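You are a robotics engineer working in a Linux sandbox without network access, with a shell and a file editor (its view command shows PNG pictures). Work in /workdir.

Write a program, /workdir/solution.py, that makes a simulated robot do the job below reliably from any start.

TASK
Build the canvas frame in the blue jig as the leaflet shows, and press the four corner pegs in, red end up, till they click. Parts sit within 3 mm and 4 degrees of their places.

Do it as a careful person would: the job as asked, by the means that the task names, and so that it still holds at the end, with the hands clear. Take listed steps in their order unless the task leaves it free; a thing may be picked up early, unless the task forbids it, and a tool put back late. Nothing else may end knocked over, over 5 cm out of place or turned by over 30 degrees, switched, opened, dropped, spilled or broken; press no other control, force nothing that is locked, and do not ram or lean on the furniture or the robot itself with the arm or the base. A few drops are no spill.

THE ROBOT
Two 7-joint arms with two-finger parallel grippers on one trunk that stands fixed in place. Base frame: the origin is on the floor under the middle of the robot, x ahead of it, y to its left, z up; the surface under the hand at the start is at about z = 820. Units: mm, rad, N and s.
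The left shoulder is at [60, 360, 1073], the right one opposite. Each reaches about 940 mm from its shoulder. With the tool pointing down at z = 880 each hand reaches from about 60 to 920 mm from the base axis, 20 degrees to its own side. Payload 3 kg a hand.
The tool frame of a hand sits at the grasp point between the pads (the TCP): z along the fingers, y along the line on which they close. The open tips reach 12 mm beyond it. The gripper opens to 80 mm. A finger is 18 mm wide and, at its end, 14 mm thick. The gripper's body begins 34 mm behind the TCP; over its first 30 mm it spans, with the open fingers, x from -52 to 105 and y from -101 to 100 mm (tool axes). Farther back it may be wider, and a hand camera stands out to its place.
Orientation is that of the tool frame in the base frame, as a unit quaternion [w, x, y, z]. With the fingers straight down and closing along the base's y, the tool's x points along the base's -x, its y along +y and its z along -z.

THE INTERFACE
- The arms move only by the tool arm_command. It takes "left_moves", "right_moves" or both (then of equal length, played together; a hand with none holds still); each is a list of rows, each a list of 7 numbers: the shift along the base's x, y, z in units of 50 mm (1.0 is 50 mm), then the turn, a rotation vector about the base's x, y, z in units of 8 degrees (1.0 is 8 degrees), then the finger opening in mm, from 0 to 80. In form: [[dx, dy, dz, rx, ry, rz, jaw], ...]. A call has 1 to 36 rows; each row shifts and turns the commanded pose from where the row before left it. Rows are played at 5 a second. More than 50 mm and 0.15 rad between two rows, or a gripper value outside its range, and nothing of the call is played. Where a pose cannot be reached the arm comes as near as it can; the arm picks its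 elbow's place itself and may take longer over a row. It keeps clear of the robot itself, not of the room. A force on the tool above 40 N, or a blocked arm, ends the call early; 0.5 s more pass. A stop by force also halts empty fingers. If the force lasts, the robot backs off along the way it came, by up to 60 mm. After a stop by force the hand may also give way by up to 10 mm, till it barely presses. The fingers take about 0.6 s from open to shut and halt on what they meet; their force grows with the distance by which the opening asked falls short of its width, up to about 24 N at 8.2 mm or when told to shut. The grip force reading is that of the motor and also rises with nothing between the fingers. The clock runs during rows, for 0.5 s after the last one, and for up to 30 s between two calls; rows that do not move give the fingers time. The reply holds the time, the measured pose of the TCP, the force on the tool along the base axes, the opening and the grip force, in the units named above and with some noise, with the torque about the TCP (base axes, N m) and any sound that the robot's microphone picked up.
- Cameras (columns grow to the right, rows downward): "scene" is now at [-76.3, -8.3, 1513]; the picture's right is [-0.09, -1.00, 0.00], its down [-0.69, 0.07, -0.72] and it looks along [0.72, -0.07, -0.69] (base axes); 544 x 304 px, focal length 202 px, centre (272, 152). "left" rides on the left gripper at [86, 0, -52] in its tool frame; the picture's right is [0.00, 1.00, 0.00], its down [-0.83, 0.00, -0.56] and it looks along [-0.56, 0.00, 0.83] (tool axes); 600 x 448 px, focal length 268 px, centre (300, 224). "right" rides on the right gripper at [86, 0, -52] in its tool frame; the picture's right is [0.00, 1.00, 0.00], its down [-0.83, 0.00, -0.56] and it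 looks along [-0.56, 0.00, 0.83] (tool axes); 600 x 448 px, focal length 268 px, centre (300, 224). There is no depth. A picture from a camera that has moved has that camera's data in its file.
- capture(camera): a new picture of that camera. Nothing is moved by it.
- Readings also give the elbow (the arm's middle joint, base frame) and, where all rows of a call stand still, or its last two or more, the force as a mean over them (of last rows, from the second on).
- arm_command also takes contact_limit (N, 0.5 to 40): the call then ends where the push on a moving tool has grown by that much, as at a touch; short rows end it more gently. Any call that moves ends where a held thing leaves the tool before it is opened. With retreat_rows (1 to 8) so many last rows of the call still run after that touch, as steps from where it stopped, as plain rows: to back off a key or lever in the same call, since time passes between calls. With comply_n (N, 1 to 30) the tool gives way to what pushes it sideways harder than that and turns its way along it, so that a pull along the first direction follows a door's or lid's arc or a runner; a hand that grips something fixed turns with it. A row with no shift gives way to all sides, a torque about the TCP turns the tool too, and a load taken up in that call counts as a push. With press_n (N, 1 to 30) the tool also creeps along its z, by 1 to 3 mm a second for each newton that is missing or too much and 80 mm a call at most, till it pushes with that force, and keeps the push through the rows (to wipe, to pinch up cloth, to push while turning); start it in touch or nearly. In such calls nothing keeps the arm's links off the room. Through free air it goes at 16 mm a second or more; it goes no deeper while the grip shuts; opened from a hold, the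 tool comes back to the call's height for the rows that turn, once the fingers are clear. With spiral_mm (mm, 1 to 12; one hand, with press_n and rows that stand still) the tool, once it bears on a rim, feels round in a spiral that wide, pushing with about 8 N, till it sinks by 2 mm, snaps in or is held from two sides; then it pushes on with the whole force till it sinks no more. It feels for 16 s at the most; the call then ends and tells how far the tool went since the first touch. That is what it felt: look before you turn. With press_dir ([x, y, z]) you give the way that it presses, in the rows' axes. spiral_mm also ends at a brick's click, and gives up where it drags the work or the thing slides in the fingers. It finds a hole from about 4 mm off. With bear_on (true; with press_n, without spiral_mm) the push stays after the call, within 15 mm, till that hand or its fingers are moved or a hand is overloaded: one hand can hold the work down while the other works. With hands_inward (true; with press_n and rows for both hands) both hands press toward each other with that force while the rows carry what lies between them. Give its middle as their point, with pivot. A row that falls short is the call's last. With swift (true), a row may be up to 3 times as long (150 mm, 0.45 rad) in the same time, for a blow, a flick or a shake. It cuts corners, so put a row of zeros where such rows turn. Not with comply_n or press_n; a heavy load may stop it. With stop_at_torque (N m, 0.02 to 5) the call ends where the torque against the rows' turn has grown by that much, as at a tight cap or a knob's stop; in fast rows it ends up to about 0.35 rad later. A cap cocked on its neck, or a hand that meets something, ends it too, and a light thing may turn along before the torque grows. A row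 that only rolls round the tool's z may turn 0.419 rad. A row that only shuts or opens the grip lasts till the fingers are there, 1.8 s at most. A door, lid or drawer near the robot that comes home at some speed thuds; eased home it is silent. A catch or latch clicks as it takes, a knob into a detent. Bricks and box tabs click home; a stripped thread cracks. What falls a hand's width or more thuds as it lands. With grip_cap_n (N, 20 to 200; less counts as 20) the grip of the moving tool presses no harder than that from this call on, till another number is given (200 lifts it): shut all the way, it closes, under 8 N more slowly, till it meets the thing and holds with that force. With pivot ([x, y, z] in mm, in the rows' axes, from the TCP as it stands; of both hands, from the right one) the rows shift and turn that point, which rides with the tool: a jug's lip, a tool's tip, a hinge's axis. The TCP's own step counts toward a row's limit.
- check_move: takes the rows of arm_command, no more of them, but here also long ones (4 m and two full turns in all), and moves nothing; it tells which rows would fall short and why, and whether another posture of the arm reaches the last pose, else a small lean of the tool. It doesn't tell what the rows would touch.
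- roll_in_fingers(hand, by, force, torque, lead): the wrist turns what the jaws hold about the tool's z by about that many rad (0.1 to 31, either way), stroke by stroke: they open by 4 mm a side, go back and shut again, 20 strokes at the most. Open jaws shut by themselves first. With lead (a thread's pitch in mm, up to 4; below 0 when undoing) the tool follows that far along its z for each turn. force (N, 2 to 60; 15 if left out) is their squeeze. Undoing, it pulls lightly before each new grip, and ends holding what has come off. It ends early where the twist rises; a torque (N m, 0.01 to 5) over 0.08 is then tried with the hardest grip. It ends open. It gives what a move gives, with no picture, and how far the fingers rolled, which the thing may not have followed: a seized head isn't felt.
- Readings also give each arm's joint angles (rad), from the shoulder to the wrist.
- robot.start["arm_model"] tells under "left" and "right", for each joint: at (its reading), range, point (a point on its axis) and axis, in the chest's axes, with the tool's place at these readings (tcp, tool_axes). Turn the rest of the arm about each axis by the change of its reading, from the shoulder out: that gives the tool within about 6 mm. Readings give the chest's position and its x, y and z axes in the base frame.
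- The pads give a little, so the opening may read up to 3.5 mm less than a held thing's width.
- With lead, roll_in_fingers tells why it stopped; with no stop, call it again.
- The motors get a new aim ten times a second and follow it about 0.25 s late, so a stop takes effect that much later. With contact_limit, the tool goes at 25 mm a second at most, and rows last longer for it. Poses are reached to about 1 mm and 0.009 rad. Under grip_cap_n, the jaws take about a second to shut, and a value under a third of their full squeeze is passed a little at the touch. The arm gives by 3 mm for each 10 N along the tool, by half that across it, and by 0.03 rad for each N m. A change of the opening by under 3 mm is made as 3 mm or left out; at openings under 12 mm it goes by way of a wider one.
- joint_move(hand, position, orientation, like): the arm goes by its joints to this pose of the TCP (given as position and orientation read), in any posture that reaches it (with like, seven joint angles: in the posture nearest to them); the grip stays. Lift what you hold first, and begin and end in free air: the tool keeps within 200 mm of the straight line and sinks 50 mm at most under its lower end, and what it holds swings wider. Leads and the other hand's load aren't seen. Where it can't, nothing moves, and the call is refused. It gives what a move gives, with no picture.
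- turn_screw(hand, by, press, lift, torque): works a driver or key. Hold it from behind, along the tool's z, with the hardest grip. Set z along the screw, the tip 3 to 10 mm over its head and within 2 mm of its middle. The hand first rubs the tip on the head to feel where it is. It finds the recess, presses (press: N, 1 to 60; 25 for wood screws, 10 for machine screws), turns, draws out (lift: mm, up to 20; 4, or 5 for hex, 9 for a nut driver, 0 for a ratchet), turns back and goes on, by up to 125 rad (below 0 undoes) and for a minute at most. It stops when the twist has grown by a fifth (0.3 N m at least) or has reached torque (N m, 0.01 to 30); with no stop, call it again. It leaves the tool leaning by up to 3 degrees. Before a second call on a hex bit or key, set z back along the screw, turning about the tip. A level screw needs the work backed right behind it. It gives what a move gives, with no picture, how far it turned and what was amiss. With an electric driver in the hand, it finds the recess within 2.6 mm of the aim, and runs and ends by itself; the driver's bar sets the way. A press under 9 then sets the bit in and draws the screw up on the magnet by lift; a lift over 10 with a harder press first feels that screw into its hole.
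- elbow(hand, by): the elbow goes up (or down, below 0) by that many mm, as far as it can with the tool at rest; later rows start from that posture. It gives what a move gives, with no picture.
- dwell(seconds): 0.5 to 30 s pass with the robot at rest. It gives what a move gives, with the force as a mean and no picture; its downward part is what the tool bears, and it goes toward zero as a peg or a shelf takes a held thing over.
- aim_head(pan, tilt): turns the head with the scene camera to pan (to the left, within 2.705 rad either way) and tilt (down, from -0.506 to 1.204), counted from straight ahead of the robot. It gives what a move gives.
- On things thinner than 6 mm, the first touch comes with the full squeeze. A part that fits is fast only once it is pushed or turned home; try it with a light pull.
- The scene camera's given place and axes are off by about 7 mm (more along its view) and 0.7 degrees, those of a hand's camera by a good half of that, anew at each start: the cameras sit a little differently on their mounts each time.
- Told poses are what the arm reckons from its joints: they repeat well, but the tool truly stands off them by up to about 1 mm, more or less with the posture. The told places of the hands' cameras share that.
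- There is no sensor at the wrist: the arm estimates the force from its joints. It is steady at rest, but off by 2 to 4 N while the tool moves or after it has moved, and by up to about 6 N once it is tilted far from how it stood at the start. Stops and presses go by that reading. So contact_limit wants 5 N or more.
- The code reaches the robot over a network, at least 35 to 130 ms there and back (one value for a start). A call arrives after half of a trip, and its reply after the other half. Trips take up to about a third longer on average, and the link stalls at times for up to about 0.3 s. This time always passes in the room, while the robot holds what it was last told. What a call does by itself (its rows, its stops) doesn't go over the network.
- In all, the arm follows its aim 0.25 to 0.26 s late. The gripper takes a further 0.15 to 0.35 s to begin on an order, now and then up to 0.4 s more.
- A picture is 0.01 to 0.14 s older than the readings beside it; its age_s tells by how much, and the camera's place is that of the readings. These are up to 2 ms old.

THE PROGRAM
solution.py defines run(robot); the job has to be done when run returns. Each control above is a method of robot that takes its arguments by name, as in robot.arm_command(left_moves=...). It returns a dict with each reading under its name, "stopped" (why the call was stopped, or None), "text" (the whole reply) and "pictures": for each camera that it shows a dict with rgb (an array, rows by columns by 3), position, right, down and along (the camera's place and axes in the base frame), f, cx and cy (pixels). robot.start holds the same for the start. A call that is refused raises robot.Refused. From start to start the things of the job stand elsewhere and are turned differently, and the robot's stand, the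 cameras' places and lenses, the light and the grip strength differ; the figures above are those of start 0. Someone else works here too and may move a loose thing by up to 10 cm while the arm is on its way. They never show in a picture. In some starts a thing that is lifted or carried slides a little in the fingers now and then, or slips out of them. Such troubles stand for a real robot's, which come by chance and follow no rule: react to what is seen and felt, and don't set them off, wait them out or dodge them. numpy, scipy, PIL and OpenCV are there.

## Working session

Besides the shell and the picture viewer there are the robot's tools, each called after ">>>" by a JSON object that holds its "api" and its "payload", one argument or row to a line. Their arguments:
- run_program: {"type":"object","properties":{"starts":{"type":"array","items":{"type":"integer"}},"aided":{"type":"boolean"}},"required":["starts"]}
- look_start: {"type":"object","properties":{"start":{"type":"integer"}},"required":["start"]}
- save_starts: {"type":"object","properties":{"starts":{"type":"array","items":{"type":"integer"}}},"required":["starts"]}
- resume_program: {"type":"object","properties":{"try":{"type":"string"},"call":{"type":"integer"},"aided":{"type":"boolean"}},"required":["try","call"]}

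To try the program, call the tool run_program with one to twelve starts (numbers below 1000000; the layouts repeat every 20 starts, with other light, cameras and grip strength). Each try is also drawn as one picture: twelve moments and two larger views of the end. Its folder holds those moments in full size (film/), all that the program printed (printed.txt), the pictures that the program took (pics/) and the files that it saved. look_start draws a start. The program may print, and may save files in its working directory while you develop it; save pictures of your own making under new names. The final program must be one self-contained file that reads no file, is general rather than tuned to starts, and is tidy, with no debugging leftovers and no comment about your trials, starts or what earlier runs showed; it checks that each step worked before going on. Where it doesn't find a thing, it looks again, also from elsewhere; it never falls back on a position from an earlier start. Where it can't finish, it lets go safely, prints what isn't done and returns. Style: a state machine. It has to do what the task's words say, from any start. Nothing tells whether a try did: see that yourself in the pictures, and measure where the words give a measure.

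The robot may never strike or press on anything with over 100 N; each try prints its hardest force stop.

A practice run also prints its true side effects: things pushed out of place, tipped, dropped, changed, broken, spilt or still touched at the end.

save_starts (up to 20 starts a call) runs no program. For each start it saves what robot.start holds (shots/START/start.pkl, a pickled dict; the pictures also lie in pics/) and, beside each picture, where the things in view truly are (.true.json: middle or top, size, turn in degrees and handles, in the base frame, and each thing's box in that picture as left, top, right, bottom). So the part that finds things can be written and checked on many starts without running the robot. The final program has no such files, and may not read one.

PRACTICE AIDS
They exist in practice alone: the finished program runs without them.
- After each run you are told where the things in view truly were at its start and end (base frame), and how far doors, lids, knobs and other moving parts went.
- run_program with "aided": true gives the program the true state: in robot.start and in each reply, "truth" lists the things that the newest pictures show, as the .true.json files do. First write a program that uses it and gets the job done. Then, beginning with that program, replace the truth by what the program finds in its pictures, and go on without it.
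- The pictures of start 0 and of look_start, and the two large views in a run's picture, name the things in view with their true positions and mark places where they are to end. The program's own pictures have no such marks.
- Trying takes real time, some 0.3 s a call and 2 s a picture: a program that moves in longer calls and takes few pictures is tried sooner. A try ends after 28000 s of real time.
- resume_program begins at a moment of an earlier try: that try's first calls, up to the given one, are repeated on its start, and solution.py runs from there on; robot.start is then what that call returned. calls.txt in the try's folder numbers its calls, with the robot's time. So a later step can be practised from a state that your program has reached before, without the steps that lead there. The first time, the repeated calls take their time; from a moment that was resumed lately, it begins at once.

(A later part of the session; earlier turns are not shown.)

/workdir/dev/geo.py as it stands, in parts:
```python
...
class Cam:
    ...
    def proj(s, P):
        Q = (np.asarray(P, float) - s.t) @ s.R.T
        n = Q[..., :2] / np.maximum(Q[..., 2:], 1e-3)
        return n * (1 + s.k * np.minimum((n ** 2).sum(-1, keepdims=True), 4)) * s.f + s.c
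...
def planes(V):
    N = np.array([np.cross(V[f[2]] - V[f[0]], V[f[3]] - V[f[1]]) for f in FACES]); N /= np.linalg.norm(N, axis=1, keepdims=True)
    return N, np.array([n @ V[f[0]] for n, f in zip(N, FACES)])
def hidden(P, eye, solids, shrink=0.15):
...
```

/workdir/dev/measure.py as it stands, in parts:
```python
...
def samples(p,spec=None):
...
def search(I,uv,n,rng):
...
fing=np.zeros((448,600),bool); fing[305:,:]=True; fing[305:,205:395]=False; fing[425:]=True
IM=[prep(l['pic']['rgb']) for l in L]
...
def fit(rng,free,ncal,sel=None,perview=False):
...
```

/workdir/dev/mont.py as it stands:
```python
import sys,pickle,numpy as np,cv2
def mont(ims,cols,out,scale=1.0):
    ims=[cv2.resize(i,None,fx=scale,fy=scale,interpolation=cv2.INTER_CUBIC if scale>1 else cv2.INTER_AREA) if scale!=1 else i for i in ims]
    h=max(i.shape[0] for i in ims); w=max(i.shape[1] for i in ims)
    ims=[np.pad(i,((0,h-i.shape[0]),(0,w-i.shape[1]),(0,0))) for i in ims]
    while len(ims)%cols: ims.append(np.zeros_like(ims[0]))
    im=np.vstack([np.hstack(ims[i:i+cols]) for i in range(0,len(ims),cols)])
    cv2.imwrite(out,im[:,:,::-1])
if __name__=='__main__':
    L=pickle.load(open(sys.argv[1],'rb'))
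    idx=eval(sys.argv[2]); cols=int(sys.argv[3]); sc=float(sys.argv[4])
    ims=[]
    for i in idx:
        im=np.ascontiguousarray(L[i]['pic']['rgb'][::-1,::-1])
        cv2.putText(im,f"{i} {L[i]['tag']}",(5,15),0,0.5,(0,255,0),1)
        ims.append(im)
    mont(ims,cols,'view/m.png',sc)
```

```bash
cd /workdir; cut -c1-330 runs/004_start4/printed.txt | sed "s/the force on the tool changed by as much as was asked; the commanded pose now lies on the row's line, as far along as the tool got/TOUCH/g; s/('squari', \[0, 0, 855\], -90.0, 0), //" | grep -v "^    \[(" | cut -c1-200 | head -150
```

```text
go right [ 450 -480 1050] err [-0.4 -0.7  0.2] ang [ 0.11 -0.11  0.11] F [1.4, 2.4, 0.3] w 80.0 None t 1.8
go left [568.  218.4 920. ] err [-0.2 -0.   0.2] ang [0. 0. 0.] F [-1.6, 0.4, -1.0] w 80.0 None t 3.6
go left [568.  218.4 885. ] err [ 0.4 -0.   0.6] ang [0. 0. 0.] F [-1.8, -0.6, -0.3] w 80.0 None t 4.6
go left [568.  218.4 885. ] err [ 0.2 -0.1 -0.8] ang [0. 0. 0.] F [-2.1, -0.6, -0.7] w 80.0 None t 5.4
go left [568.  218.4 885. ] err [ 0.2 -0.   0.2] ang [0. 0. 0.] F [-2.9, 0.2, -0.8] w 80.0 None t 6.2
go left [568.  218.4 868.5] err [-0.4  0.1  0.3] ang [0. 0. 0.] F [-0.9, -0.3, -1.3] w 80.0 None t 7.8
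go left [568.  218.4 868.5] err [-0.7 -0.  -0.6] ang [0. 0. 0.] F [-1.8, -0.4, 1.7] w 73.0 None t 9.9
       [] 34.6 0.1
go left [568.  218.4 920. ] err [ 0.5 -0.2  0.3] ang [0.   0.11 0.  ] F [-1.6, -0.4, -1.7] w 73.0 None t 10.9
go left [645.  -49.6 920. ] err [0.7 1.5 1.3] ang [0. 0. 0.] F [-1.5, -0.3, 0.5] w 73.0 None t 13.8
       [] 34.7 0.1
go left [645.  -49.6 892. ] err [-0.3 -0.9 -0.6] ang [0.11 0.   0.  ] F [0.3, -0.2, -1.6] w 73.0 None t 15.4
go left [645.  -49.6 892. ] err [-0.7  0.1  0.1] ang [0. 0. 0.] F [-0.4, -1.2, -2.3] w 73.0 None t 16.2
go left [645.  -49.6 892. ] err [ 0.5 -0.4 -0.2] ang [0.11 0.   0.  ] F [-0.3, 0.6, -1.9] w 73.0 None t 17.1
go left [645.  -49.6 872. ] err [-0.5  0.5  2. ] ang [ 0.   -0.11  0.  ] F [-1.9, -0.5, 1.7] w 73.0 None t 19.2
       [] 35.0 0.1
go left [644.5 -49.  874. ] err [ 0.4 -0.2 -1.1] ang [ 0.   -0.11  0.  ] F [-1.2, -0.1, 1.7] w 80.0 None t 20.6
go left [645.  -49.6 950. ] err [-0.1  0.6 -0.3] ang [-0.34 -0.11  0.  ] F [-2.3, -0.2, -1.0] w 80.0 None t 21.7
go left [493.  218.4 920. ] err [-0.1 -0.5 -0.4] ang [ 0.11  0.   -0.11] F [-1.4, -0.5, -2.4] w 80.0 None t 24.1
go left [493.  218.4 885. ] err [-0.1 -0.   0.4] ang [ 0.    0.23 -0.11] F [-1.2, -0.2, -0.5] w 80.0 None t 25.0
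go left [493.  218.4 885. ] err [-0.1  0.1  0.3] ang [-0.11  0.34 -0.11] F [-1.2, 0.3, -0.4] w 80.0 None t 25.8
go left [493.  218.4 885. ] err [-0.2  0.2 -0.8] ang [ 0.11 -0.23  0.46] F [-1.9, 1.1, -0.2] w 80.0 None t 26.7
go left [493.  218.4 868.5] err [ 0.4 -0.6  0.3] ang [ 0.11 -0.23 -0.11] F [-1.0, 0.5, 0.9] w 80.0 None t 28.2
go left [493.  218.4 868.5] err [-0.3 -0.   0.3] ang [-0.11  0.23  0.  ] F [-2.3, 0.5, 0.0] w 73.0 None t 29.9
       [] 34.8 0.1
go left [493.  218.4 920. ] err [-0.5  0.4 -0.3] ang [ 0.    0.   -0.11] F [-0.7, -0.2, -3.3] w 73.0 None t 30.9
go left [497.  -49.6 920. ] err [ 0.5  0.  -0.2] ang [ 0.   -0.11  0.  ] F [-1.5, 1.7, -2.7] w 73.0 None t 33.1
       [] 35.2 0.0
go left [497.  -49.6 892. ] err [-0.4 -0.1  0. ] ang [ 0.   -0.11  0.  ] F [-1.8, 0.0, -2.3] w 73.0 None t 34.1
go left [497.  -49.6 892. ] err [ 0.4  0.3 -0.2] ang [0. 0. 0.] F [-1.3, -0.4, -2.2] w 73.0 None t 34.9
go left [497.  -49.6 892. ] err [ 0.4  0.2 -0.2] ang [0. 0. 0.] F [-1.6, -0.3, -2.1] w 73.0 None t 35.7
go left [497.  -49.6 872. ] err [-0.4 -0.4  2.8] ang [0. 0. 0.] F [-1.6, 0.5, 0.2] w 73.0 stopped in row 7 (left hand): TOUCH t 38.2
       ["stopped in row 7 (left hand): TOUCH"] 34.9 0.2
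go left [496.6 -49.9 874.8] err [0. 0. 0.] ang [0. 0. 0.] F [-1.6, -0.1, -0.3] w 80.0 None t 40.0
go left [497.  -49.6 950. ] err [-0.2 -0.2  0.4] ang [ 0.   -0.11 -0.11] F [0.3, -1.1, -1.5] w 80.0 None t 41.0
go left [ 521.  250. 1050.] err [-0.2  1.2  0.1] ang [-0.23  0.   -0.11] F [-1.5, 0.1, 0.3] w 80.0 None t 43.4
go right [ 571. -365.  920.] err [-1.1 -0.4 -0.6] ang [-0.11  0.23  0.  ] F [-1.7, -0.6, 1.0] w 55.0 None t 45.2
go right [ 571. -365.  885.] err [1.  0.2 0.8] ang [ 0.23 -0.11  0.  ] F [1.6, -1.8, 1.6] w 55.0 None t 46.1
go right [ 571. -365.  885.] err [-0.1 -0.5  0.2] ang [ 0.23 -0.11  0.  ] F [0.2, -1.3, 0.2] w 55.0 None t 46.9
go right [ 571. -365.  885.] err [-0.7  0.6 -0.9] ang [-0.34 -0.34  0.  ] F [-0.2, -3.0, 0.6] w 55.0 None t 47.8
go right [ 571. -365.  863.] err [ 0.2 -0.1  0.9] ang [0.   0.46 0.  ] F [-1.1, 0.3, 3.6] w 55.0 None t 49.4
go right [ 571. -365.  863.] err [ 0.2  0.  -0.4] ang [0.11 0.11 0.  ] F [1.1, -1.5, 2.0] w 25.2 None t 50.6
       [] 0.1 34.9
go right [ 571. -365.  920.] err [ 0.1 -0.2  0.4] ang [ 0.11 -0.23  0.  ] F [-0.2, 0.0, 0.2] w 25.2 None t 51.6
go right [ 571. -100.  920.] err [ 0.4  0.6 -0.4] ang [-0.46  0.    0.11] F [-1.7, -0.1, 0.3] w 25.2 None t 53.8
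       [] 0.1 35.3
go right [ 571. -100.  885.] err [-0.3 -0.1 -0.5] ang [0.11 0.23 0.23] F [0.8, -0.3, -0.7] w 25.2 None t 54.7
go right [ 571. -100.  885.] err [-0.6 -0.1  0.7] ang [ 0.34 -0.34 -0.46] F [0.0, -0.2, -1.2] w 25.2 None t 55.6
go right [ 571. -100.  885.] err [ 0.3  0.2 -0.7] ang [-0.34  0.    0.23] F [0.0, -0.6, -0.8] w 25.2 None t 56.4
go right [ 571. -100.  866.] err [0.7 0.3 2.6] ang [0.11 0.11 0.11] F [-2.7, -0.9, 6.1] w 25.2 None t 58.7
       [] 0.1 35.3
go right [571.7 -99.7 868.6] err [ 0.2  0.2 -2.1] ang [ 0.11  0.23 -0.34] F [-0.6, 0.6, 2.0] w 45.2 None t 60.5
go right [ 571. -100.  950.] err [ 0.  -0.8 -0.6] ang [-0.34 -0.23  0.23] F [-1.3, 2.3, 0.3] w 45.2 None t 61.7
go right [ 571. -290.  920.] err [-0.5  0.7  0.1] ang [ 0.46 -0.11 -0.11] F [0.8, 1.0, -0.5] w 55.2 None t 63.4
go right [ 571. -290.  885.] err [-0.1 -0.3  0.6] ang [-0.23  0.23 -0.11] F [1.9, 0.2, -0.2] w 55.2 None t 64.3
go right [ 571. -290.  885.] err [-0.1 -0.6 -0.5] ang [-0.11 -0.23 -0.11] F [2.0, 0.2, -1.1] w 55.2 None t 65.2
go right [ 571. -290.  885.] err [ 0.6  0.5 -0.3] ang [ 0.34 -0.11  0.46] F [2.5, -0.7, 0.3] w 55.2 None t 66.0
go right [ 571. -290.  863.] err [-0.2 -0.1  0.5] ang [-0.11  0.23  0.  ] F [0.9, -0.3, -0.2] w 55.2 None t 67.7
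go right [ 571. -290.  863.] err [-0.3  0.1 -0.5] ang [-0.11  0.23  0.  ] F [-1.3, 1.3, 1.8] w 31.2 None t 69.4
       [] 0.0 35.0
go right [ 571. -290.  920.] err [ 0.2 -0.2  0.3] ang [ 0.11 -0.23  0.  ] F [-0.2, 1.6, -1.5] w 31.2 None t 70.4
go right [571.   4. 920.] err [-0.3  0.6  0.2] ang [-0.11 -0.23 -0.23] F [-0.7, -0.6, -0.7] w 31.2 None t 72.7
       [] 0.1 35.4
go right [571.   4. 885.] err [0.5 0.  1.2] ang [ 0.34  0.11 -0.11] F [1.1, -0.3, -0.9] w 31.2 None t 73.6
go right [571.   4. 885.] err [ 0.1 -0.3 -0.7] ang [-0.23  0.11 -0.23] F [0.9, -0.2, -1.3] w 31.2 None t 74.4
go right [571.   4. 885.] err [ 0.1 -0.3 -0.7] ang [-0.23  0.    0.34] F [1.2, 0.0, 0.5] w 31.2 None t 75.2
go right [571.   4. 866.] err [-0.1  0.   6.9] ang [-0.23  0.34  0.11] F [-1.3, 0.3, -0.6] w 31.2 stopped in row 7 (right hand): TOUCH t 77.3
       ["stopped in row 7 (right hand): TOUCH"] 0.1 35.5
go right [570.9   4.  872.9] err [0.  0.1 0.3] ang [ 0.   -0.23  0.11] F [0.1, 0.4, -0.3] w 45.2 None t 78.7
go right [571.   4. 950.] err [ 0.3 -0.5  0.3] ang [ 0.34  0.   -0.23] F [-0.1, -1.7, -1.2] w 45.2 None t 79.7
go right [ 571. -440.  920.] err [0.8 1.1 0.2] ang [ 0.   -0.23  0.  ] F [-2.1, 0.6, -1.2] w 55.2 None t 83.6
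go right [ 571. -440.  885.] err [-0.8 -0.7  0.3] ang [-0.11  0.23 -0.11] F [0.3, -0.5, 0.4] w 55.2 None t 85.3
go right [ 571. -440.  885.] err [ 0.  -0.5  0.2] ang [ 0.   -0.23 -0.11] F [-0.3, -1.1, -0.7] w 55.2 None t 86.1
go right [ 571. -440.  885.] err [-0.1  0.8  0.3] ang [-0.23  0.23  0.46] F [-0.1, 0.3, 1.5] w 55.2 None t 86.9
go right [ 571. -440.  863.] err [-0.1 -0.4 -1. ] ang [ 0.   -0.23 -0.11] F [1.4, 2.0, 1.6] w 55.2 None t 88.7
go right [ 571. -440.  863.] err [ 0.6 -0.1  0.2] ang [ 0.46 -0.11  0.  ] F [-0.2, 2.1, -0.2] w 31.2 None t 90.4
       [] 0.0 34.6
go right [ 571. -440.  920.] err [-0.2 -0.4 -0.1] ang [-0.34  0.11  0.  ] F [0.8, -1.5, -1.4] w 31.2 None t 91.4
go right [ 571. -204.  920.] err [ 0.   0.4 -0.1] ang [ 0.    0.34 -0.23] F [-0.5, -1.8, 0.7] w 31.2 None t 93.4
       [] 0.1 35.2
go right [ 571. -204.  885.] err [-0.3  0.2  0.6] ang [ 0.23 -0.34  0.34] F [0.1, 0.9, 0.7] w 31.2 None t 94.2
go right [ 571. -204.  885.] err [-0.2  0.  -0.8] ang [ 0.    0.23 -0.23] F [-0.7, 1.1, 0.6] w 31.2 None t 95.0
go right [ 571. -204.  885.] err [ 0.2 -0.1  0.7] ang [ 0.    0.23 -0.23] F [-0.7, 1.0, -1.9] w 31.2 None t 95.8
go right [ 571. -204.  866.] err [ 0.1 -0.1  3.2] ang [ 0.23 -0.23  0.34] F [-0.6, 1.2, 2.8] w 31.2 stopped in row 7 (right hand): TOUCH t 98.2
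       ["stopped in row 7 (right hand): TOUCH"] 0.1 34.8
go right [ 571.1 -204.1  869.2] err [0. 0. 0.] ang [-0.23 -0.11  0.  ] F [-2.8, 0.9, 1.5] w 45.2 None t 99.5
go right [ 571. -204.  950.] err [-0.1 -0.3 -0.5] ang [-0.23  0.    0.  ] F [0.7, -0.9, -1.5] w 45.2 None t 100.7
go right [ 450 -480 1050] err [ 0.1 -0.6  1. ] ang [ 0.   -0.23  0.  ] F [-0.4, -0.5, -1.5] w 45.2 None t 103.1
go left [651.  89. 930.] err [-0.1  0.   0.2] ang [0.23 0.23 0.11] F [-1.8, 2.0, -0.2] w 30.2 None t 104.9
go left [651.  89. 895.] err [-0.2  0.1 -0.2] ang [-0.57 -0.23 -0.46] F [-1.2, 1.9, -1.6] w 30.2 None t 106.0
go left [651.  89. 872.] err [-0.3 -0.2  0.3] ang [ 0.   -0.11  0.11] F [-1.7, 0.0, 0.4] w 30.2 None t 107.6
go left [651.  89. 872.] err [-0.1 -0.2 -0.6] ang [0.57 0.11 0.11] F [-0.6, -0.1, -1.6] w 10.8 None t 108.8
       [] 35.1 0.1
go left [651.  89. 930.] err [ 0.9  0.9 -0.2] ang [0.   0.   0.11] F [-2.0, 0.5, -2.0] w 10.8 None t 109.8
go left [645.   4. 930.] err [-0.4  0.   1. ] ang [-0.34 -0.23 -0.34] F [-1.2, 0.0, -1.4] w 10.8 None t 111.2
       [] 34.5 0.1
go left [645.   4. 900.] err [ 0.4 -0.4 -0.9] ang [0.11 0.   0.23] F [-2.1, 1.0, -1.5] w 10.8 None t 112.1
go left [645.   4. 900.] err [-0.3  0.3  0.8] ang [0.11 0.   0.23] F [-1.9, 0.0, -1.2] w 10.8 None t 112.9
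go left [645.   4. 900.] err [ 0.3 -0.6 -0.3] ang [-0.11  0.46 -0.34] F [-2.0, 0.7, -0.1] w 10.8 None t 113.8
go left [645.   4. 876.] err [-0.6  0.3  7.6] ang [0.11 0.   0.23] F [-1.7, -0.2, -1.6] w 10.8 stopped in row 8 (left hand): TOUCH t 116.0
       ["stopped in row 8 (left hand): TOUCH"] 34.9 0.1
go left [644.4   4.3 883.6] err [0.4 0.  0.3] ang [-0.23 -0.11 -0.23] F [-0.3, 0.6, -0.6] w 29.8 None t 117.4
go left [645.   4. 915.] err [-0.1  0.5  0.4] ang [-0.11  0.    0.34] F [-1.5, 2.1, -2.6] w 29.8 None t 118.2
go left [645.   4. 915.] err [ 0.5 -0.7 -0.5] ang [-0.11  0.   -0.23] F [-3.0, 1.1, -1.9] w 0.0 None t 119.5
go left [645.   4. 885.] err [ 0.   0.1 13. ] ang [-0.11  0.   -0.23] F [-1.5, 0.4, -0.4] w 0.0 stopped in row 8 (left hand): TOUCH t 121.8
       ["stopped in row 8 (left hand): TOUCH"] 27.1 0.1
go left [645.    4.1 896.5] err [ 0.  -0.2  1.4] ang [0.23 0.11 0.34] F [-2.3, 1.0, 0.8] w 0.0 None t 123.0
       [] 27.7 0.1
go left [645.    3.9 896.4] err [ 0.1 -0.1  1.4] ang [-0.23 -0.11 -0.23] F [-3.6, 2.1, 4.2] w 0.0 None t 124.2
       [] 27.3 0.0
go left [645.1   3.8 896.3] err [0.  0.2 1.4] ang [ 0.23 -0.11 -0.34] F [-3.1, 0.7, 5.9] w 0.0 None t 125.4
       [] 27.2 0.0
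go left [645.1   4.  896.2] err [ 0.4 -0.7  1.4] ang [ 0.11 -0.23  0.23] F [-3.6, 1.2, 8.0] w 0.0 None t 126.7
       [] 27.2 0.0
go left [645.5   3.3 896.1] err [-0.3  0.4  0.6] ang [-0.23  0.    0.23] F [-2.4, 2.2, 10.7] w 0.0 None t 127.9
       [] 27.2 0.1
go left [645.2   3.7 895.2] err [ 0.2 -0.1 -1. ] ang [ 0.23  0.   -0.34] F [-3.0, -0.7, 8.6] w 0.0 None t 129.1
       [] 27.5 0.2
go left [645.4   3.6 892.7] err [ 0.3 -0.1  0.2] ang [-0.11  0.46  0.11] F [-2.3, -0.6, 8.1] w 0.0 None t 130.3
       ['heard: snap'] 27.4 0.0
go left [645.7   3.5 891.4] err [-0.3  0.3  0.5] ang [ 0.   -0.23  0.11] F [-3.9, 0.9, 10.3] w 0.0 None t 131.5
       [] 26.9 0.1
go left [645.   4. 930.] err [-0.3  0.  -5.9] ang [ 0.11 -0.11  0.11] F [-1.6, -0.5, -1.6] w 0.0 None t 132.5
go left [651. 141. 930.] err [-1.  -0.3  0.5] ang [-0.11 -0.23  0.11] F [-1.8, 0.8, -0.8] w 30.0 None t 134.1
go left [651. 141. 895.] err [ 0.7  0.4 -0.1] ang [-0.11  0.46 -0.34] F [-2.2, 0.5, -1.2] w 30.0 None t 135.2
go left [651. 141. 895.] err [-0.5  0.3  0. ] ang [ 0.11 -0.11  0.11] F [-1.8, -0.3, -0.8] w 30.0 None t 136.0
go left [651. 141. 895.] err [ 0.2 -0.8  0. ] ang [ 0.11 -0.11  0.11] F [-2.3, 0.1, -0.3] w 30.0 None t 136.8
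go left [651. 141. 876.] err [-0.1  0.3  0.3] ang [ 0.11 -0.11  0.11] F [-1.5, -0.7, -1.2] w 30.0 None t 138.2
go left [651. 141. 876.] err [-0.1  0.5 -0.2] ang [-0.11  0.46  0.11] F [-1.2, -0.8, -1.7] w 10.5 None t 139.4
       [] 34.8 0.2
go left [651. 141. 930.] err [ 0.6  0.3 -0.7] ang [ 0.11  0.   -0.46] F [-1.8, -1.7, -1.6] w 10.5 None t 140.4
go left [ 497. -204.  930.] err [-0.4  0.1  0.3] ang [-0.23 -0.34 -0.23] F [-2.1, 1.7, -1.0] w 10.5 None t 143.2
       [] 35.5 0.1
go left [ 497. -204.  904.] err [ 0.  -0.9 -0.1] ang [0.11 0.34 0.23] F [-0.5, 1.1, -1.6] w 10.5 None t 144.2
go left [ 497. -204.  904.] err [ 0.   0.7 -0.3] ang [ 0.34 -0.23  0.23] F [-0.9, 0.1, -1.4] w 10.5 None t 145.0
go left [ 497. -204.  904.] err [ 0.1 -0.6  0.9] ang [-0.46  0.11  0.23] F [-2.6, 0.6, -1.1] w 10.5 None t 145.8
go left [ 497. -204.  880.] err [-0.3  0.2  7.4] ang [-0.11 -0.23 -0.34] F [-0.3, 0.5, -1.8] w 10.5 stopped in row 8 (left hand): TOUCH t 148.2
       ["stopped in row 8 (left hand): TOUCH"] 35.1 0.1
go left [ 496.7 -203.8  887.4] err [ 0.2 -0.1  0.5] ang [0.46 0.   0.23] F [-1.9, 0.5, -0.9] w 29.5 None t 150.1
go left [ 497. -204.  915.] err [0.4 1.2 0.6] ang [-0.46  0.23 -0.23] F [-1.4, 0.4, -2.2] w 29.5 None t 150.9
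go left [ 497. -204.  915.] err [-0.4 -0.7  0. ] ang [ 0.34 -0.11 -0.23] F [-1.1, 0.8, -1.8] w 0.0 None t 152.2
go left [ 497. -204.  885.] err [-0.8 -0.4 13.2] ang [ 0.34 -0.11  0.34] F [-2.0, 0.8, 2.3] w 0.0 stopped in row 9 (left hand): TOUCH t 154.7
       ["stopped in row 9 (left hand): TOUCH"] 27.2 0.0
go left [ 496.2 -204.4  896.7] err [0.3 0.1 1.4] ang [-0.34  0.23 -0.23] F [-1.1, 1.8, 3.0] w 0.0 None t 155.9
       [] 27.5 0.0
go left [ 496.5 -204.3  896.6] err [-0.3 -0.5  1.3] ang [-0.34 -0.34  0.23] F [-1.6, 1.6, 5.6] w 0.0 None t 157.1
       [] 27.3 0.0
go left [ 496.2 -204.8  896.4] err [ 0.2 -0.1  1.3] ang [0.   0.23 0.23] F [-2.2, 1.1, 6.5] w 0.0 None t 158.3
       [] 26.4 0.1
go left [ 496.4 -204.9  896.2] err [ 0.4 -0.1  1.1] ang [ 0.11  0.11 -0.23] F [-2.5, 0.8, 6.7] w 0.0 None t 159.6
```

```bash
cd /workdir; cat > dev/base.py <<'EOF'
import numpy as np, pickle, time
from scipy.spatial.transform import Rotation as Rot
np.set_printoptions(suppress=True, linewidth=200, precision=2)
DOWN = np.array([[-1., 0, 0], [0, 1, 0], [0, 0, -1]])
def rotz(a): return Rot.from_rotvec([0, 0, a]).as_matrix()
def roty(a): return Rot.from_rotvec([0, a, 0]).as_matrix()
def rotx(a): return Rot.from_rotvec([a, 0, 0]).as_matrix()
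def qmat(q): return Rot.from_quat([q[1], q[2], q[3], q[0]]).as_matrix()
D = np.radians

class Rig:
    def __init__(s, robot):
        s.r = robot; s.last = robot.start; s.jaw = {'left': 80., 'right': 80.}; s.log = []
        s.cmd = {h: s.pose(h) for h in s.jaw}; s.verbose = True
    def pose(s, h): return np.array(s.last[h + '_position'], float), qmat(s.last[h + '_orientation'])
    def rows(s, h, p, R, jaw, step=40., astep=0.13):
        p0, R0 = s.cmd[h]
        d = np.asarray(p, float) - p0; w = Rot.from_matrix(R @ R0.T).as_rotvec()
        n = int(max(1, np.ceil(np.linalg.norm(d) / step), np.ceil(np.linalg.norm(w) / astep)))
        return [[float(v) for v in list(d / n / 50) + list(w / n / D(8)) + [jaw]]] * n
    def go(s, h, p, R=None, jaw=None, step=40., extra=0, **kw):
        p = np.array(p, float)
        if R is None: R = s.cmd[h][1]
        if jaw is not None: s.jaw[h] = jaw
        rows = s.rows(h, p, R, s.jaw[h], step) + [[0] * 6 + [s.jaw[h]]] * extra
        p0 = s.cmd[h][0]
        for i in range(0, len(rows), 36):
            s.last = s.r.arm_command(**{h + '_moves': rows[i:i + 36]}, **kw)
            if s.last['stopped']: break
        q, Q = s.pose(h)
        s.cmd[h] = (p, R)
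        if s.last['stopped']:
            d = p - p0
            s.cmd[h] = (p0 + d * np.clip((q - p0) @ d / max(d @ d, 1e-9), 0, 1), R)
        notes = [l.replace("the force on the tool changed by as much as was asked; the commanded pose now lies on the row's line, as far along as the tool got", 'TOUCH') for l in s.last['text'].split('\n') if not l.startswith(('left_', 'right_', 'chest', 'time', 'left joints', 'right joints', 'head pan'))]
        if s.verbose or notes: print('go', h[0], np.round(p, 1), 'err', np.round(q - p, 1), 'ang', np.round(np.degrees(Rot.from_matrix(Q @ R.T).as_rotvec()), 1), 'F', s.last[h + '_force'], 'w', s.last[h+'_gripper_width'], 't', s.last['time'], *notes)
        return s.last
    def snap(s, h, tag=''):
        r = s.r.capture(camera=h)
        s.log.append(dict(tag=tag, hand=h, pic=r['pictures'][h], reply={k: v for k, v in r.items() if k != 'pictures'}, before={k: v for k, v in s.last.items() if k != 'pictures'}))
        return r
    def save(s, name='log.pkl'): pickle.dump(s.log, open(name, 'wb'))
EOF
cat > dev/e3.py <<'EOF'
def run(robot):
    g = Rig(robot)
    J = [t for t in robot.start['truth'] if t['name'] == 'squaring jig'][0]['centre']
    J = np.array([J[0], J[1], 0.])
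    g.go('right', [450, -480, 1050], DOWN)
    g.go('left', J + (-20, 100, 1000), DOWN)
    for d in (770, 780, 790, 800, 810):
        for ang in (-44, -25):
            p = np.array([60 + d * np.cos(D(ang)), 360 + d * np.sin(D(ang)), 880])
            r = robot.check_move(left_moves=g.rows('left', p, DOWN, 80, step=1000))
            print(d, ang, r['text'][:300])
    for h, sgn in (('left', 1), ('right', -1)):
        base = J + (-40, 60 * sgn, 930)
        g.go(h, base, DOWN)
        for i in range(4): g.go(h, base)
        for d in ((.5, 0, 0), (1, 0, 0), (1.5, 0, 0), (1, 0, 0), (0, 0, 0), (0, .5, 0), (0, 1, 0), (0, 0, 0), (0, 0, -5), (0, 0, -10), (0, 0, -15), (0, 0, 0)):
            g.go(h, base + d)
        for i in range(3): g.go(h, base, extra=5)
        for i in range(3):
            r = g.snap(h, 'still'); p = r['pictures'][h]; print(p['position'], np.round(p['right'] * 1000, 1), np.round(p['along'] * 1000, 1))
        g.go(h, J + (-200, 200 * sgn, 900), DOWN)
        for w in (80, 60, 40, 20, 0):
            g.go(h, J + (-200, 200 * sgn, 900), DOWN, w, extra=4); g.snap(h, f'w{w}')
        g.go(h, J + (-200, 200 * sgn, 1000), DOWN, 80)
        for p, yaw, pit in (((-20, 0, 1020), 0, 0), ((-60, 40, 990), 45, 0), ((-60, -40, 990), -45, 0), ((-40, 0, 1000), -90 * sgn, 0), ((-20, 0, 1020), 0, 25), ((-80, 0, 960), 0, -15), ((-30, 100, 960), 0, 0), ((-30, -100, 960), 0, 0)):
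            g.go(h, J + p, rotz(D(yaw)) @ roty(D(pit)) @ DOWN, extra=2); g.snap(h, f'cal{yaw},{pit}')
        g.go(h, [450, 450 * sgn, 1050], DOWN)
    g.save()
EOF
cat dev/base.py dev/e3.py > solution.py
```

```text
(no output)
```

>>> {"api": "run_program", "payload": {
  "starts": [11],
  "aided": true
}}

```text
start 11: the program ran to its end; ended at 125 s after 116 calls; force stops 0; side effects: none; picture: runs/005_start11/film.png
truly, at the start (base frame, mm): squaring jig middle [571.0, -50.0, 855.0], turned -90.0 degrees; long frame bar middle [493.0, 218.0, 855.0], turned -90.0 degrees; short frame bar middle [571.0, -240.0, 855.0], turned 0.0 degrees; long frame bar middle [568.0, 218.0, 855.0], turned -90.0 degrees; short frame bar middle [571.0, -390.0, 855.0], turned 0.0 degrees; cross brace middle [571.0, -315.0, 855.0], turned 0.0 degrees; corner peg middle [651.0, 295.0, 860.0], turned -90.0 degrees; corner peg middle [651.0, 243.0, 860.0], turned -90.0 degrees; corner peg middle [651.0, 191.0, 860.0], turned -90.0 degrees; corner peg middle [651.0, 139.0, 860.0], turned -90.0 degrees; tube cap middle [584.0, 371.0, 841.0], turned 91.0 degrees; tube cap middle [536.0, 371.0, 841.0], turned 91.0 degrees; muller middle [723.0, 335.0, 872.0], turned -90.0 degrees; tube cap middle [488.0, 371.0, 841.0], turned 91.0 degrees; glaze cup middle [793.0, 245.0, 863.0], turned -90.0 degrees; paint tube middle [584.0, 442.0, 831.0], turned 91.0 degrees
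truly, at the end (base frame, mm): squaring jig middle [571.0, -50.0, 855.0], turned -90.0 degrees; long frame bar middle [493.0, 218.0, 855.0], turned -90.0 degrees; short frame bar middle [571.0, -240.0, 855.0], turned 0.0 degrees; long frame bar middle [568.0, 218.0, 855.0], turned -90.0 degrees; short frame bar middle [571.0, -390.0, 855.0], turned 0.0 degrees; cross brace middle [571.0, -315.0, 855.0], turned 0.0 degrees; corner peg middle [651.0, 295.0, 860.0], turned -90.0 degrees; corner peg middle [651.0, 243.0, 860.0], turned -90.0 degrees; corner peg middle [651.0, 191.0, 860.0], turned -90.0 degrees; corner peg middle [651.0, 139.0, 860.0], turned -90.0 degrees; paint tube middle [488.0, 442.0, 831.0], turned 91.0 degrees; tube cap middle [488.0, 371.0, 841.0], turned 91.0 degrees; paint tube middle [536.0, 442.0, 831.0], turned 91.0 degrees; sponge middle [523.0, -525.0, 838.0]; tube cap middle [536.0, 371.0, 841.0], turned 91.0 degrees; paint tube middle [584.0, 442.0, 831.0], turned 91.0 degrees
truly, parts that move: hair dryer power switch turns from 0 (shut) to 50 (open) degrees: -0 at the start, -0 to -0 on the way, -0 at the end
-0.3  0.2  0. ] ang [0. 0. 0.] F [0.0, 0.0, -1.3] w 79.9 t 76.3
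go r [ 531. -110.  925.] err [-0.2  0.2  0.3] ang [0. 0. 0.] F [0.1, 0.6, -0.2] w 79.9 t 77.1
go r [ 531. -110.  920.] err [-0.3 -0.1  0.2] ang [0. 0. 0.] F [0.6, 0.9, -0.4] w 79.9 t 78.0
go r [ 531. -110.  915.] err [-0.5  0.   0.4] ang [0. 0. 0.] F [0.0, 0.9, 0.8] w 79.9 t 78.8
go r [ 531. -110.  930.] err [-0.7 -0.3  0.1] ang [0. 0. 0.] F [-0.9, 1.1, -1.9] w 79.9 t 79.6
go r [ 531. -110.  930.] err [-0.7 -0.3  0.2] ang [0. 0. 0.] F [-1.0, 1.3, -1.5] w 79.9 t 81.4
go r [ 531. -110.  930.] err [-0.7 -0.3  0.2] ang [0. 0. 0.] F [-1.0, 1.1, -1.7] w 79.9 t 83.2
go r [ 531. -110.  930.] err [-0.7 -0.3  0.2] ang [0. 0. 0.] F [-0.8, 1.3, -1.6] w 79.9 t 85.0
[ 442.9 -111.3  982.2] [   0.4 1000.    -0.1] [ 562.7   -0.3 -826.7]
[ 442.9 -111.3  982.2] [   0.4 1000.    -0.1] [ 562.7   -0.3 -826.7]
[ 442.9 -111.3  982.2] [   0.4 1000.    -0.1] [ 562.7   -0.4 -826.7]
go r [ 371. -250.  900.] err [-0.8 -0.1 -0.3] ang [ 0.1 -0.1  0. ] F [0.0, 1.1, -1.2] w 79.9 t 87.2
go r [ 371. -250.  900.] err [-0.3  0.3  0. ] ang [0. 0. 0.] F [-0.1, 0.4, -1.2] w 79.9 t 88.8
go r [ 371. -250.  900.] err [-0.3  0.2  0. ] ang [0. 0. 0.] F [-0.2, 0.4, -1.1] w 60.1 t 90.8
go r [ 371. -250.  900.] err [-0.3  0.3  0. ] ang [0. 0. 0.] F [-0.2, 0.5, -1.2] w 39.9 t 92.9
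go r [ 371. -250.  900.] err [-0.3  0.2  0. ] ang [0. 0. 0.] F [-0.2, 0.4, -1.1] w 20.1 t 95.0
go r [ 371. -250.  900.] err [-0.3  0.3  0. ] ang [0. 0. 0.] F [-0.1, 0.4, -1.1] w 0.0 t 97.2
go r [ 371. -250. 1000.] err [-0.7  0.3  0.6] ang [-0.1  0.   0. ] F [-0.5, 0.6, -1.0] w 79.9 t 98.5
go r [ 551.  -50. 1020.] err [-0.1  0.3  0.5] ang [-0.1  0.2 -0.1] F [-0.6, -0.4, 0.3] w 79.9 t 100.9
go r [511. -10. 990.] err [-0.6  0.4  0.3] ang [0.2 0.2 0.2] F [1.2, 0.8, -1.2] w 79.9 t 103.5
go r [511. -90. 990.] err [-0.5 -0.9  0.7] ang [-0.  -0.1 -0. ] F [0.0, 0.2, -1.5] w 79.9 t 107.2
go r [ 531.  -50. 1000.] err [ 0.7 -0.6 -0.1] ang [-0.  -0.3 -0.2] F [-1.4, 0.2, -1.3] w 79.9 t 112.3
go r [ 551.  -50. 1020.] err [ 0.1 -0.4 -0.3] ang [-0.2  0.1  0.2] F [-0.8, 0.1, -2.3] w 79.9 t 116.0
go r [491. -50. 960.] err [-0.3  0.  -0.6] ang [-0.3  0.1 -0. ] F [0.2, 1.3, 0.9] w 79.9 t 118.4
go r [541.  50. 960.] err [ 0.  -0.5 -1.1] ang [0.  0.1 0. ] F [-1.7, -1.0, -0.8] w 79.9 t 120.1
go r [ 541. -150.  960.] err [ 0.1 -0.5 -0.8] ang [ 0.1  0.1 -0.1] F [1.3, -0.6, -1.6] w 79.9 t 122.2
go r [ 450. -450. 1050.] err [-0.1  0.  -0.7] ang [0.2 0.  0. ] F [0.5, 0.9, -1.6] w 79.9 t 124.8
```

```bash
cd /workdir; cut -c1-260 runs/005_start11/printed.txt | head -75
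```

```text
go r [ 450. -480. 1050.] err [-0.4 -0.2  0.4] ang [0.1 0.  0. ] F [-1.2, 2.0, -0.6] w 79.9 t 2.0
go l [ 551.   50. 1000.] err [ 0.4  0.6 -0.8] ang [0.2 0.1 0. ] F [-0.5, 0.4, -0.1] w 79.9 t 3.8
770 -44 every row is in reach
770 -25 every row is in reach
780 -44 every row is in reach
780 -25 every row is in reach
790 -44 every row is in reach
790 -25 every row is in reach
800 -44 every row is in reach
800 -25 every row is in reach
810 -44 every row is in reach
810 -25 left hand would fall short: row 1 (row 1: the arm is stretched; short by 4.0 mm and 0.0 rad; no clear posture reaches the last pose from here; it does with the tool turned by [0.0, -0.524, 0.0] rad about the base axes)
go l [531.  10. 930.] err [-0.1  0.6  0.2] ang [0.1 0.  0. ] F [-0.1, 0.6, -0.1] w 79.9 t 6.1
go l [531.  10. 930.] err [ 0.   0.5 -0.2] ang [0. 0. 0.] F [0.5, 1.2, -0.7] w 79.9 t 6.9
go l [531.  10. 930.] err [ 0.1  0.5 -0.2] ang [0. 0. 0.] F [0.4, 1.2, -0.5] w 79.9 t 7.7
go l [531.  10. 930.] err [ 0.   0.5 -0.2] ang [0. 0. 0.] F [0.5, 1.3, -0.5] w 79.9 t 8.5
go l [531.  10. 930.] err [ 0.   0.5 -0.2] ang [0. 0. 0.] F [0.4, 1.1, -0.6] w 79.9 t 9.3
go l [531.5  10.  930. ] err [-0.5  0.5 -0.2] ang [0. 0. 0.] F [0.5, 1.2, -0.5] w 79.9 t 10.2
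go l [532.  10. 930.] err [ 0.5  0.  -0.5] ang [0.  0.1 0. ] F [-0.6, 0.2, -1.2] w 79.9 t 11.0
go l [532.5  10.  930. ] err [ 0.   0.  -0.3] ang [0. 0. 0.] F [-0.8, 0.2, -1.3] w 79.9 t 11.8
go l [532.  10. 930.] err [ 0.5  0.  -0.3] ang [0. 0. 0.] F [-0.7, 0.3, -1.3] w 79.9 t 12.6
go l [531.  10. 930.] err [ 0.3  0.6 -0.3] ang [0. 0. 0.] F [-0.5, 0.0, -0.8] w 79.9 t 13.4
go l [531.   10.5 930. ] err [ 0.3  0.1 -0.4] ang [0. 0. 0.] F [-0.5, 0.0, -0.7] w 79.9 t 14.2
go l [531.  11. 930.] err [ 0.3 -0.3 -0.4] ang [0. 0. 0.] F [-0.5, 0.0, -0.7] w 79.9 t 15.1
go l [531.  10. 930.] err [ 0.3  0.7 -0.4] ang [0. 0. 0.] F [-0.5, 0.0, -0.7] w 79.9 t 15.9
go l [531.  10. 925.] err [ 0.3  0.6 -0.2] ang [0.  0.1 0. ] F [-0.7, -0.6, -0.8] w 79.9 t 16.7
go l [531.  10. 920.] err [ 0.1  0.3 -0.4] ang [0. 0. 0.] F [-0.7, -0.2, -0.6] w 79.9 t 17.5
go l [531.  10. 915.] err [ 0.3  0.1 -0.3] ang [0. 0. 0.] F [0.5, -0.7, 0.5] w 79.9 t 18.3
go l [531.  10. 930.] err [ 0.1  0.5 -0.2] ang [ 0.   0.  -0.1] F [-1.5, -0.7, -2.8] w 79.9 t 19.2
go l [531.  10. 930.] err [ 0.1  0.3 -0.6] ang [0. 0. 0.] F [-1.2, -1.3, -2.5] w 79.9 t 21.0
go l [531.  10. 930.] err [ 0.1  0.3 -0.6] ang [0. 0. 0.] F [-1.2, -1.2, -2.4] w 79.9 t 22.8
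go l [531.  10. 930.] err [ 0.1  0.3 -0.6] ang [0. 0. 0.] F [-1.2, -1.2, -2.5] w 79.9 t 24.6
[445.1   9.8 982.4] [   0.6 1000.     0.4] [ 561.9   -0.1 -827.2]
[445.1   9.8 982.4] [   0.6 1000.     0.4] [ 561.8   -0.1 -827.2]
[445.1   9.8 982.4] [   0.6 1000.     0.4] [ 561.9   -0.1 -827.2]
go l [371. 150. 900.] err [ 0.3  0.6 -0.6] ang [-0.1 -0.1  0. ] F [-0.3, 0.2, -0.3] w 79.9 t 26.9
go l [371. 150. 900.] err [ 0.4  0.6 -0.5] ang [0. 0. 0.] F [-1.4, 0.6, -0.4] w 79.9 t 28.6
go l [371. 150. 900.] err [ 0.4  0.6 -0.5] ang [0. 0. 0.] F [-1.4, 0.5, -0.4] w 60.1 t 30.5
go l [371. 150. 900.] err [ 0.4  0.6 -0.5] ang [0. 0. 0.] F [-1.4, 0.5, -0.4] w 39.9 t 32.7
go l [371. 150. 900.] err [ 0.4  0.6 -0.5] ang [0. 0. 0.] F [-1.4, 0.5, -0.4] w 20.1 t 34.8
go l [371. 150. 900.] err [ 0.4  0.6 -0.5] ang [0. 0. 0.] F [-1.5, 0.5, -0.4] w 0.0 t 37.1
go l [ 371.  150. 1000.] err [-0.2 -0.1 -0.8] ang [ 0.1  0.1 -0.1] F [-0.5, 0.4, -1.0] w 79.9 t 38.5
go l [ 551.  -50. 1020.] err [-0.2 -0.3 -0.5] ang [ 0.1  0.2 -0.1] F [-0.2, -0.9, -1.4] w 79.9 t 40.9
go l [511. -10. 990.] err [ 0.5 -0.4 -0.4] ang [-0.2 -0.1 -0.2] F [0.0, 0.3, -0.2] w 79.9 t 43.4
go l [511. -90. 990.] err [-0.2 -1.  -0.4] ang [ 0.   0.1 -0. ] F [-1.0, 0.8, -0.8] w 79.9 t 47.2
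go l [ 531.  -50. 1000.] err [ 0.7 -1.  -0.4] ang [ 0.1 -0.1 -0. ] F [-1.7, -0.2, -1.2] w 79.9 t 49.7
go l [ 551.  -50. 1020.] err [ 0.  -0.8 -1.1] ang [ 0.1  0.2 -0. ] F [-0.6, -0.1, -0.5] w 79.9 t 53.4
go l [491. -50. 960.] err [-0.1 -1.1 -1.2] ang [-0.   0.1  0.2] F [-0.9, -0.8, 1.0] w 79.9 t 55.8
go l [541.  50. 960.] err [-0.5 -0.8 -1.4] ang [-0.1  0.2  0. ] F [-2.3, -0.9, -0.4] w 79.9 t 57.5
go l [ 541. -150.  960.] err [-0.1 -0.8 -1.2] ang [-0.1  0.1  0. ] F [0.1, 0.0, -0.7] w 79.9 t 59.6
go l [ 450.  450. 1050.] err [-0.6 -0.4 -1.8] ang [-0.2  0.1  0.1] F [-1.4, -0.5, 0.0] w 79.9 t 63.7
go r [ 531. -110.  930.] err [-0.3  0.2  0.1] ang [-0.1  0.1  0. ] F [0.7, -1.1, -1.3] w 79.9 t 66.5
go r [ 531. -110.  930.] err [-0.4  0.1  0. ] ang [0. 0. 0.] F [0.5, -1.3, -1.1] w 79.9 t 67.3
go r [ 531. -110.  930.] err [-0.4  0.1  0.1] ang [0. 0. 0.] F [0.5, -1.2, -1.1] w 79.9 t 68.2
go r [ 531. -110.  930.] err [-0.4  0.1  0.1] ang [0. 0. 0.] F [0.5, -1.2, -1.0] w 79.9 t 69.0
go r [ 531. -110.  930.] err [-0.4  0.1  0.1] ang [0. 0. 0.] F [0.6, -1.2, -1.1] w 79.9 t 69.8
go r [ 531.5 -110.   930. ] err [-0.9  0.1  0.1] ang [0. 0. 0.] F [0.6, -1.1, -1.1] w 79.9 t 70.6
go r [ 532. -110.  930.] err [ 0.  -0.4  0.2] ang [0. 0. 0.] F [-0.1, -0.6, -1.4] w 79.9 t 71.4
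go r [ 532.5 -110.   930. ] err [-0.5 -0.3  0.2] ang [0. 0. 0.] F [-0.2, -0.7, -1.5] w 79.9 t 72.2
go r [ 532. -110.  930.] err [ 0.  -0.3  0.2] ang [0. 0. 0.] F [-0.1, -0.6, -1.3] w 79.9 t 73.0
go r [ 531. -110.  930.] err [-0.4  0.   0.2] ang [0. 0. 0.] F [0.3, -0.7, -1.3] w 79.9 t 73.9
go r [ 531.  -109.5  930. ] err [-0.3 -0.5  0.3] ang [0. 0. 0.] F [0.4, -0.6, -1.2] w 79.9 t 74.7
go r [ 531. -109.  930.] err [-0.6  0.   0.2] ang [0. 0. 0.] F [0.6, -0.7, -1.6] w 79.9 t 75.5
go r [ 531. -110.  930.] err [-0.3  0.2  0. ] ang [0. 0. 0.] F [0.0, 0.0, -1.3] w 79.9 t 76.3
go r [ 531. -110.  925.] err [-0.2  0.2  0.3] ang [0. 0. 0.] F [0.1, 0.6, -0.2] w 79.9 t 77.1
go r [ 531. -110.  920.] err [-0.3 -0.1  0.2] ang [0. 0. 0.] F [0.6, 0.9, -0.4] w 79.9 t 78.0
go r [ 531. -110.  915.] err [-0.5  0.   0.4] ang [0. 0. 0.] F [0.0, 0.9, 0.8] w 79.9 t 78.8
go r [ 531. -110.  930.] err [-0.7 -0.3  0.1] ang [0. 0. 0.] F [-0.9, 1.1, -1.9] w 79.9 t 79.6
go r [ 531. -110.  930.] err [-0.7 -0.3  0.2] ang [0. 0. 0.] F [-1.0, 1.3, -1.5] w 79.9 t 81.4
go r [ 531. -110.  930.] err [-0.7 -0.3  0.2] ang [0. 0. 0.] F [-1.0, 1.1, -1.7] w 79.9 t 83.2
go r [ 531. -110.  930.] err [-0.7 -0.3  0.2] ang [0. 0. 0.] F [-0.8, 1.3, -1.6] w 79.9 t 85.0
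[ 442.9 -111.3  982.2] [   0.4 1000.    -0.1] [ 562.7   -0.3 -826.7]
[ 442.9 -111.3  982.2] [   0.4 1000.    -0.1] [ 562.7   -0.3 -826.7]
[ 442.9 -111.3  982.2] [   0.4 1000.    -0.1] [ 562.7   -0.4 -826.7]
go r [ 371. -250.  900.] err [-0.8 -0.1 -0.3] ang [ 0.1 -0.1  0. ] F [0.0, 1.1, -1.2] w 79.9 t 87.2
```

```bash
cd /workdir; cat > dev/measure2.py <<'EOF'
import sys; sys.path.insert(0,'/workdir/dev')
src=open('/workdir/dev/measure.py').read().split("def fit(")[0]
exec(src)
from base import qmat
np.set_printoptions(suppress=True,linewidth=200,precision=2)
_,p=pickle.load(open('dev/cal4.pkl','rb'))
P,T,spec,S=samples(p); sol=[planes(v) for v in S]
out={}
for h in('left','right'):
    ids=[i for i,l in enumerate(L) if l['hand']==h and l['tag'].startswith('cal')]
    def cam(x,j):
        pic=dict(L[ids[j]]['pic']); pic['position']=pic['position']+x[8:11]+x[11+6*j:14+6*j]
        Rv=Rot.from_rotvec(x[14+6*j:17+6*j]*1e-2).as_matrix()
        for k in('right','down','along'): pic[k]=Rv@pic[k]
        return Cam(pic,np.r_[x[:8],0,0])
    x=np.zeros(11+6*len(ids))
    for it,rng in enumerate((12,10,8,6,4,3,2.5,2,1.5,1.5,1.5)):
        obs=[]
        for j,i in enumerate(ids):
            c=cam(x,j); uv=c.proj(P)
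            ok=((P-c.t)@c.R[2]>30)&(uv[:,0]>8)&(uv[:,0]<592)&(uv[:,1]>8)&(uv[:,1]<440)&(np.linalg.norm(P-c.t,axis=1)<400)
            if rng>=3: ok&=(np.abs(P[:,1]-J[1])>140)&(P[:,2]>854)|(np.abs(P[:,2]-846-p['t'])<.01)&((np.abs(P[:,0]-J[0])>101.9)|(np.abs(P[:,1]-J[1])>131.9))
            k=np.where(ok)[0]; k=k[~fing[uv[k,1].astype(int),uv[k,0].astype(int)]]; k=k[~hidden(P[k],c.t,sol)]
            tg=c.proj(P[k]+T[k]*.1)-uv[k]; tg/=np.linalg.norm(tg,axis=1,keepdims=True); n=np.stack([tg[:,1],-tg[:,0]],1)
            d,g=search(IM[i],uv[k],n,rng); good=g>5
            obs.append((k[good],(uv[k]+n*d[:,None])[good],n[good],np.minimum(g[good]/20,1)))
        w=np.r_[[.1]*6,[1000 if it<9 else .1]*2,[.3]*3,np.tile([3,3,3,10,10,10],len(ids))*(1 if it>5 else 100)]
        def res(x):
            r=np.concatenate([((cam(x,j).proj(P[o[0]])-o[1])*o[2]).sum(1)*o[3] for j,o in enumerate(obs)])
            s=rng/4
            return np.r_[np.sign(r)*s*np.sqrt(np.log1p((r/s)**2)),x*w]
        r=least_squares(res,x,max_nfev=6); x=r.x
        if it in(5,8,10): print(h,rng,np.median(np.abs(r.fun)).round(3),x[:11])
        if it==8: out[h]=x.copy()
    print(x[11:].reshape(-1,6))
    A=[];B=[]
    for i in ids:
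        R=qmat(L[i]['before'][h+'_orientation']); A.append(np.hstack([R,np.eye(3)])); B.append(L[i]['pic']['position']-L[i]['before'][h+'_position'])
    s=np.linalg.lstsq(np.vstack(A),np.concatenate(B),rcond=None)[0]; print('c,b',s, np.abs(np.vstack(A)@s-np.concatenate(B)).max())
    print(np.mean([np.array([L[i]['pic'][k] for k in('right','down','along')])@qmat(L[i]['before'][h+'_orientation']) for i in ids],0).round(4).tolist())
pickle.dump(out,open('dev/cal11.pkl','wb'))
EOF
time python3 dev/measure2.py runs/005_start11/log.pkl "[571,-50,0]"
python3 - <<'EOF'
import pickle,numpy as np,cv2,sys
sys.path.insert(0,'dev')
from mont import mont
L=pickle.load(open('runs/005_start11/log.pkl','rb'))
def crop(i,x0,y0,w,h,s,g=0.6):
    im=L[i]['pic']['rgb'][y0:y0+h,x0:x0+w]
    im=(255*(im/255.)**g).astype(np.uint8)
    im=cv2.resize(im,None,fx=s,fy=s,interpolation=cv2.INTER_CUBIC)
    for x in range(x0,x0+w,20): cv2.putText(im,str(x),((x-x0)*s,12),0,.4,(0,255,0),1); cv2.line(im,((x-x0)*s+s//2,0),((x-x0)*s+s//2,25),(0,255,0),1)
    for y in range(y0,y0+h,20): cv2.putText(im,str(y),(0,(y-y0)*s),0,.4,(0,255,0),1); cv2.line(im,(0,(y-y0)*s+s//2),(25,(y-y0)*s+s//2),(0,255,0),1)
    return im
mont([crop(3,80,290,440,130,4),crop(5,80,290,440,130,4),crop(7,80,290,440,130,4)],1,'view/m.png')
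EOF
```

```text
left 3 0.225 [ 0.12  0.22 -1.1   4.9  -0.54  3.52 -0.    0.    0.43  0.75 -0.22]
left 1.5 0.18 [ 0.17  0.14 -1.13  4.72 -0.77  3.67  0.    0.    0.34  0.67 -0.06]
left 1.5 0.179 [ 0.18  0.14 -1.13  4.72 -0.81  3.63  0.03  0.    0.35  0.68 -0.02]
[[-0.01 -0.12  0.01 -0.   -0.07  0.02]
 [-0.07 -0.05  0.03  0.01  0.    0.04]
 [ 0.05  0.1  -0.13  0.01 -0.    0.  ]
 [-0.09 -0.02  0.25  0.12 -0.04 -0.  ]
 [ 0.01  0.05 -0.05 -0.05 -0.05 -0.01]
 [ 0.08 -0.16 -0.16  0.02 -0.03  0.02]
 [-0.09  0.24  0.05 -0.04  0.    0.02]
 [ 0.12 -0.03  0.   -0.    0.01 -0.07]]
c,b [ 86.4    0.18 -51.63   0.06  -0.5    1.22] 0.3172229058431384
[[0.0001, 1.0, -0.0001], [-0.8268, -0.0, -0.5625], [-0.5625, 0.0002, 0.8268]]
right 3 0.242 [ 0.23 -0.06 -0.61  1.23  2.68 -4.58 -0.    0.    1.17  1.04 -0.37]
right 1.5 0.211 [ 0.22 -0.11 -0.63  1.27  2.81 -4.58  0.    0.    1.09  0.76 -0.44]
right 1.5 0.21 [ 0.22 -0.11 -0.63  1.27  2.81 -4.68  0.    0.07  1.1   0.78 -0.42]
[[-0.1  -0.07 -0.05  0.05 -0.02  0.04]
 [ 0.05  0.05  0.19 -0.01 -0.04  0.05]
 [ 0.02 -0.09  0.08  0.08 -0.04 -0.02]
 [ 0.   -0.01  0.21 -0.06 -0.03 -0.04]
 [ 0.02  0.1   0.08 -0.06  0.    0.02]
 [-0.02 -0.04 -0.12  0.03 -0.02  0.03]
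 [ 0.02  0.23 -0.16 -0.05 -0.01  0.03]
 [ 0.   -0.16 -0.25  0.01 -0.03 -0.07]]
c,b [ 86.31  -0.07 -51.47  -1.1   -1.07   0.56] 0.36145235758495176
[[0.0006, 1.0, 0.0001], [-0.8266, 0.0005, -0.5627], [-0.5627, 0.0002, 0.8267]]
real	0m25.695s
user	0m42.345s
sys	0m0.764s
```

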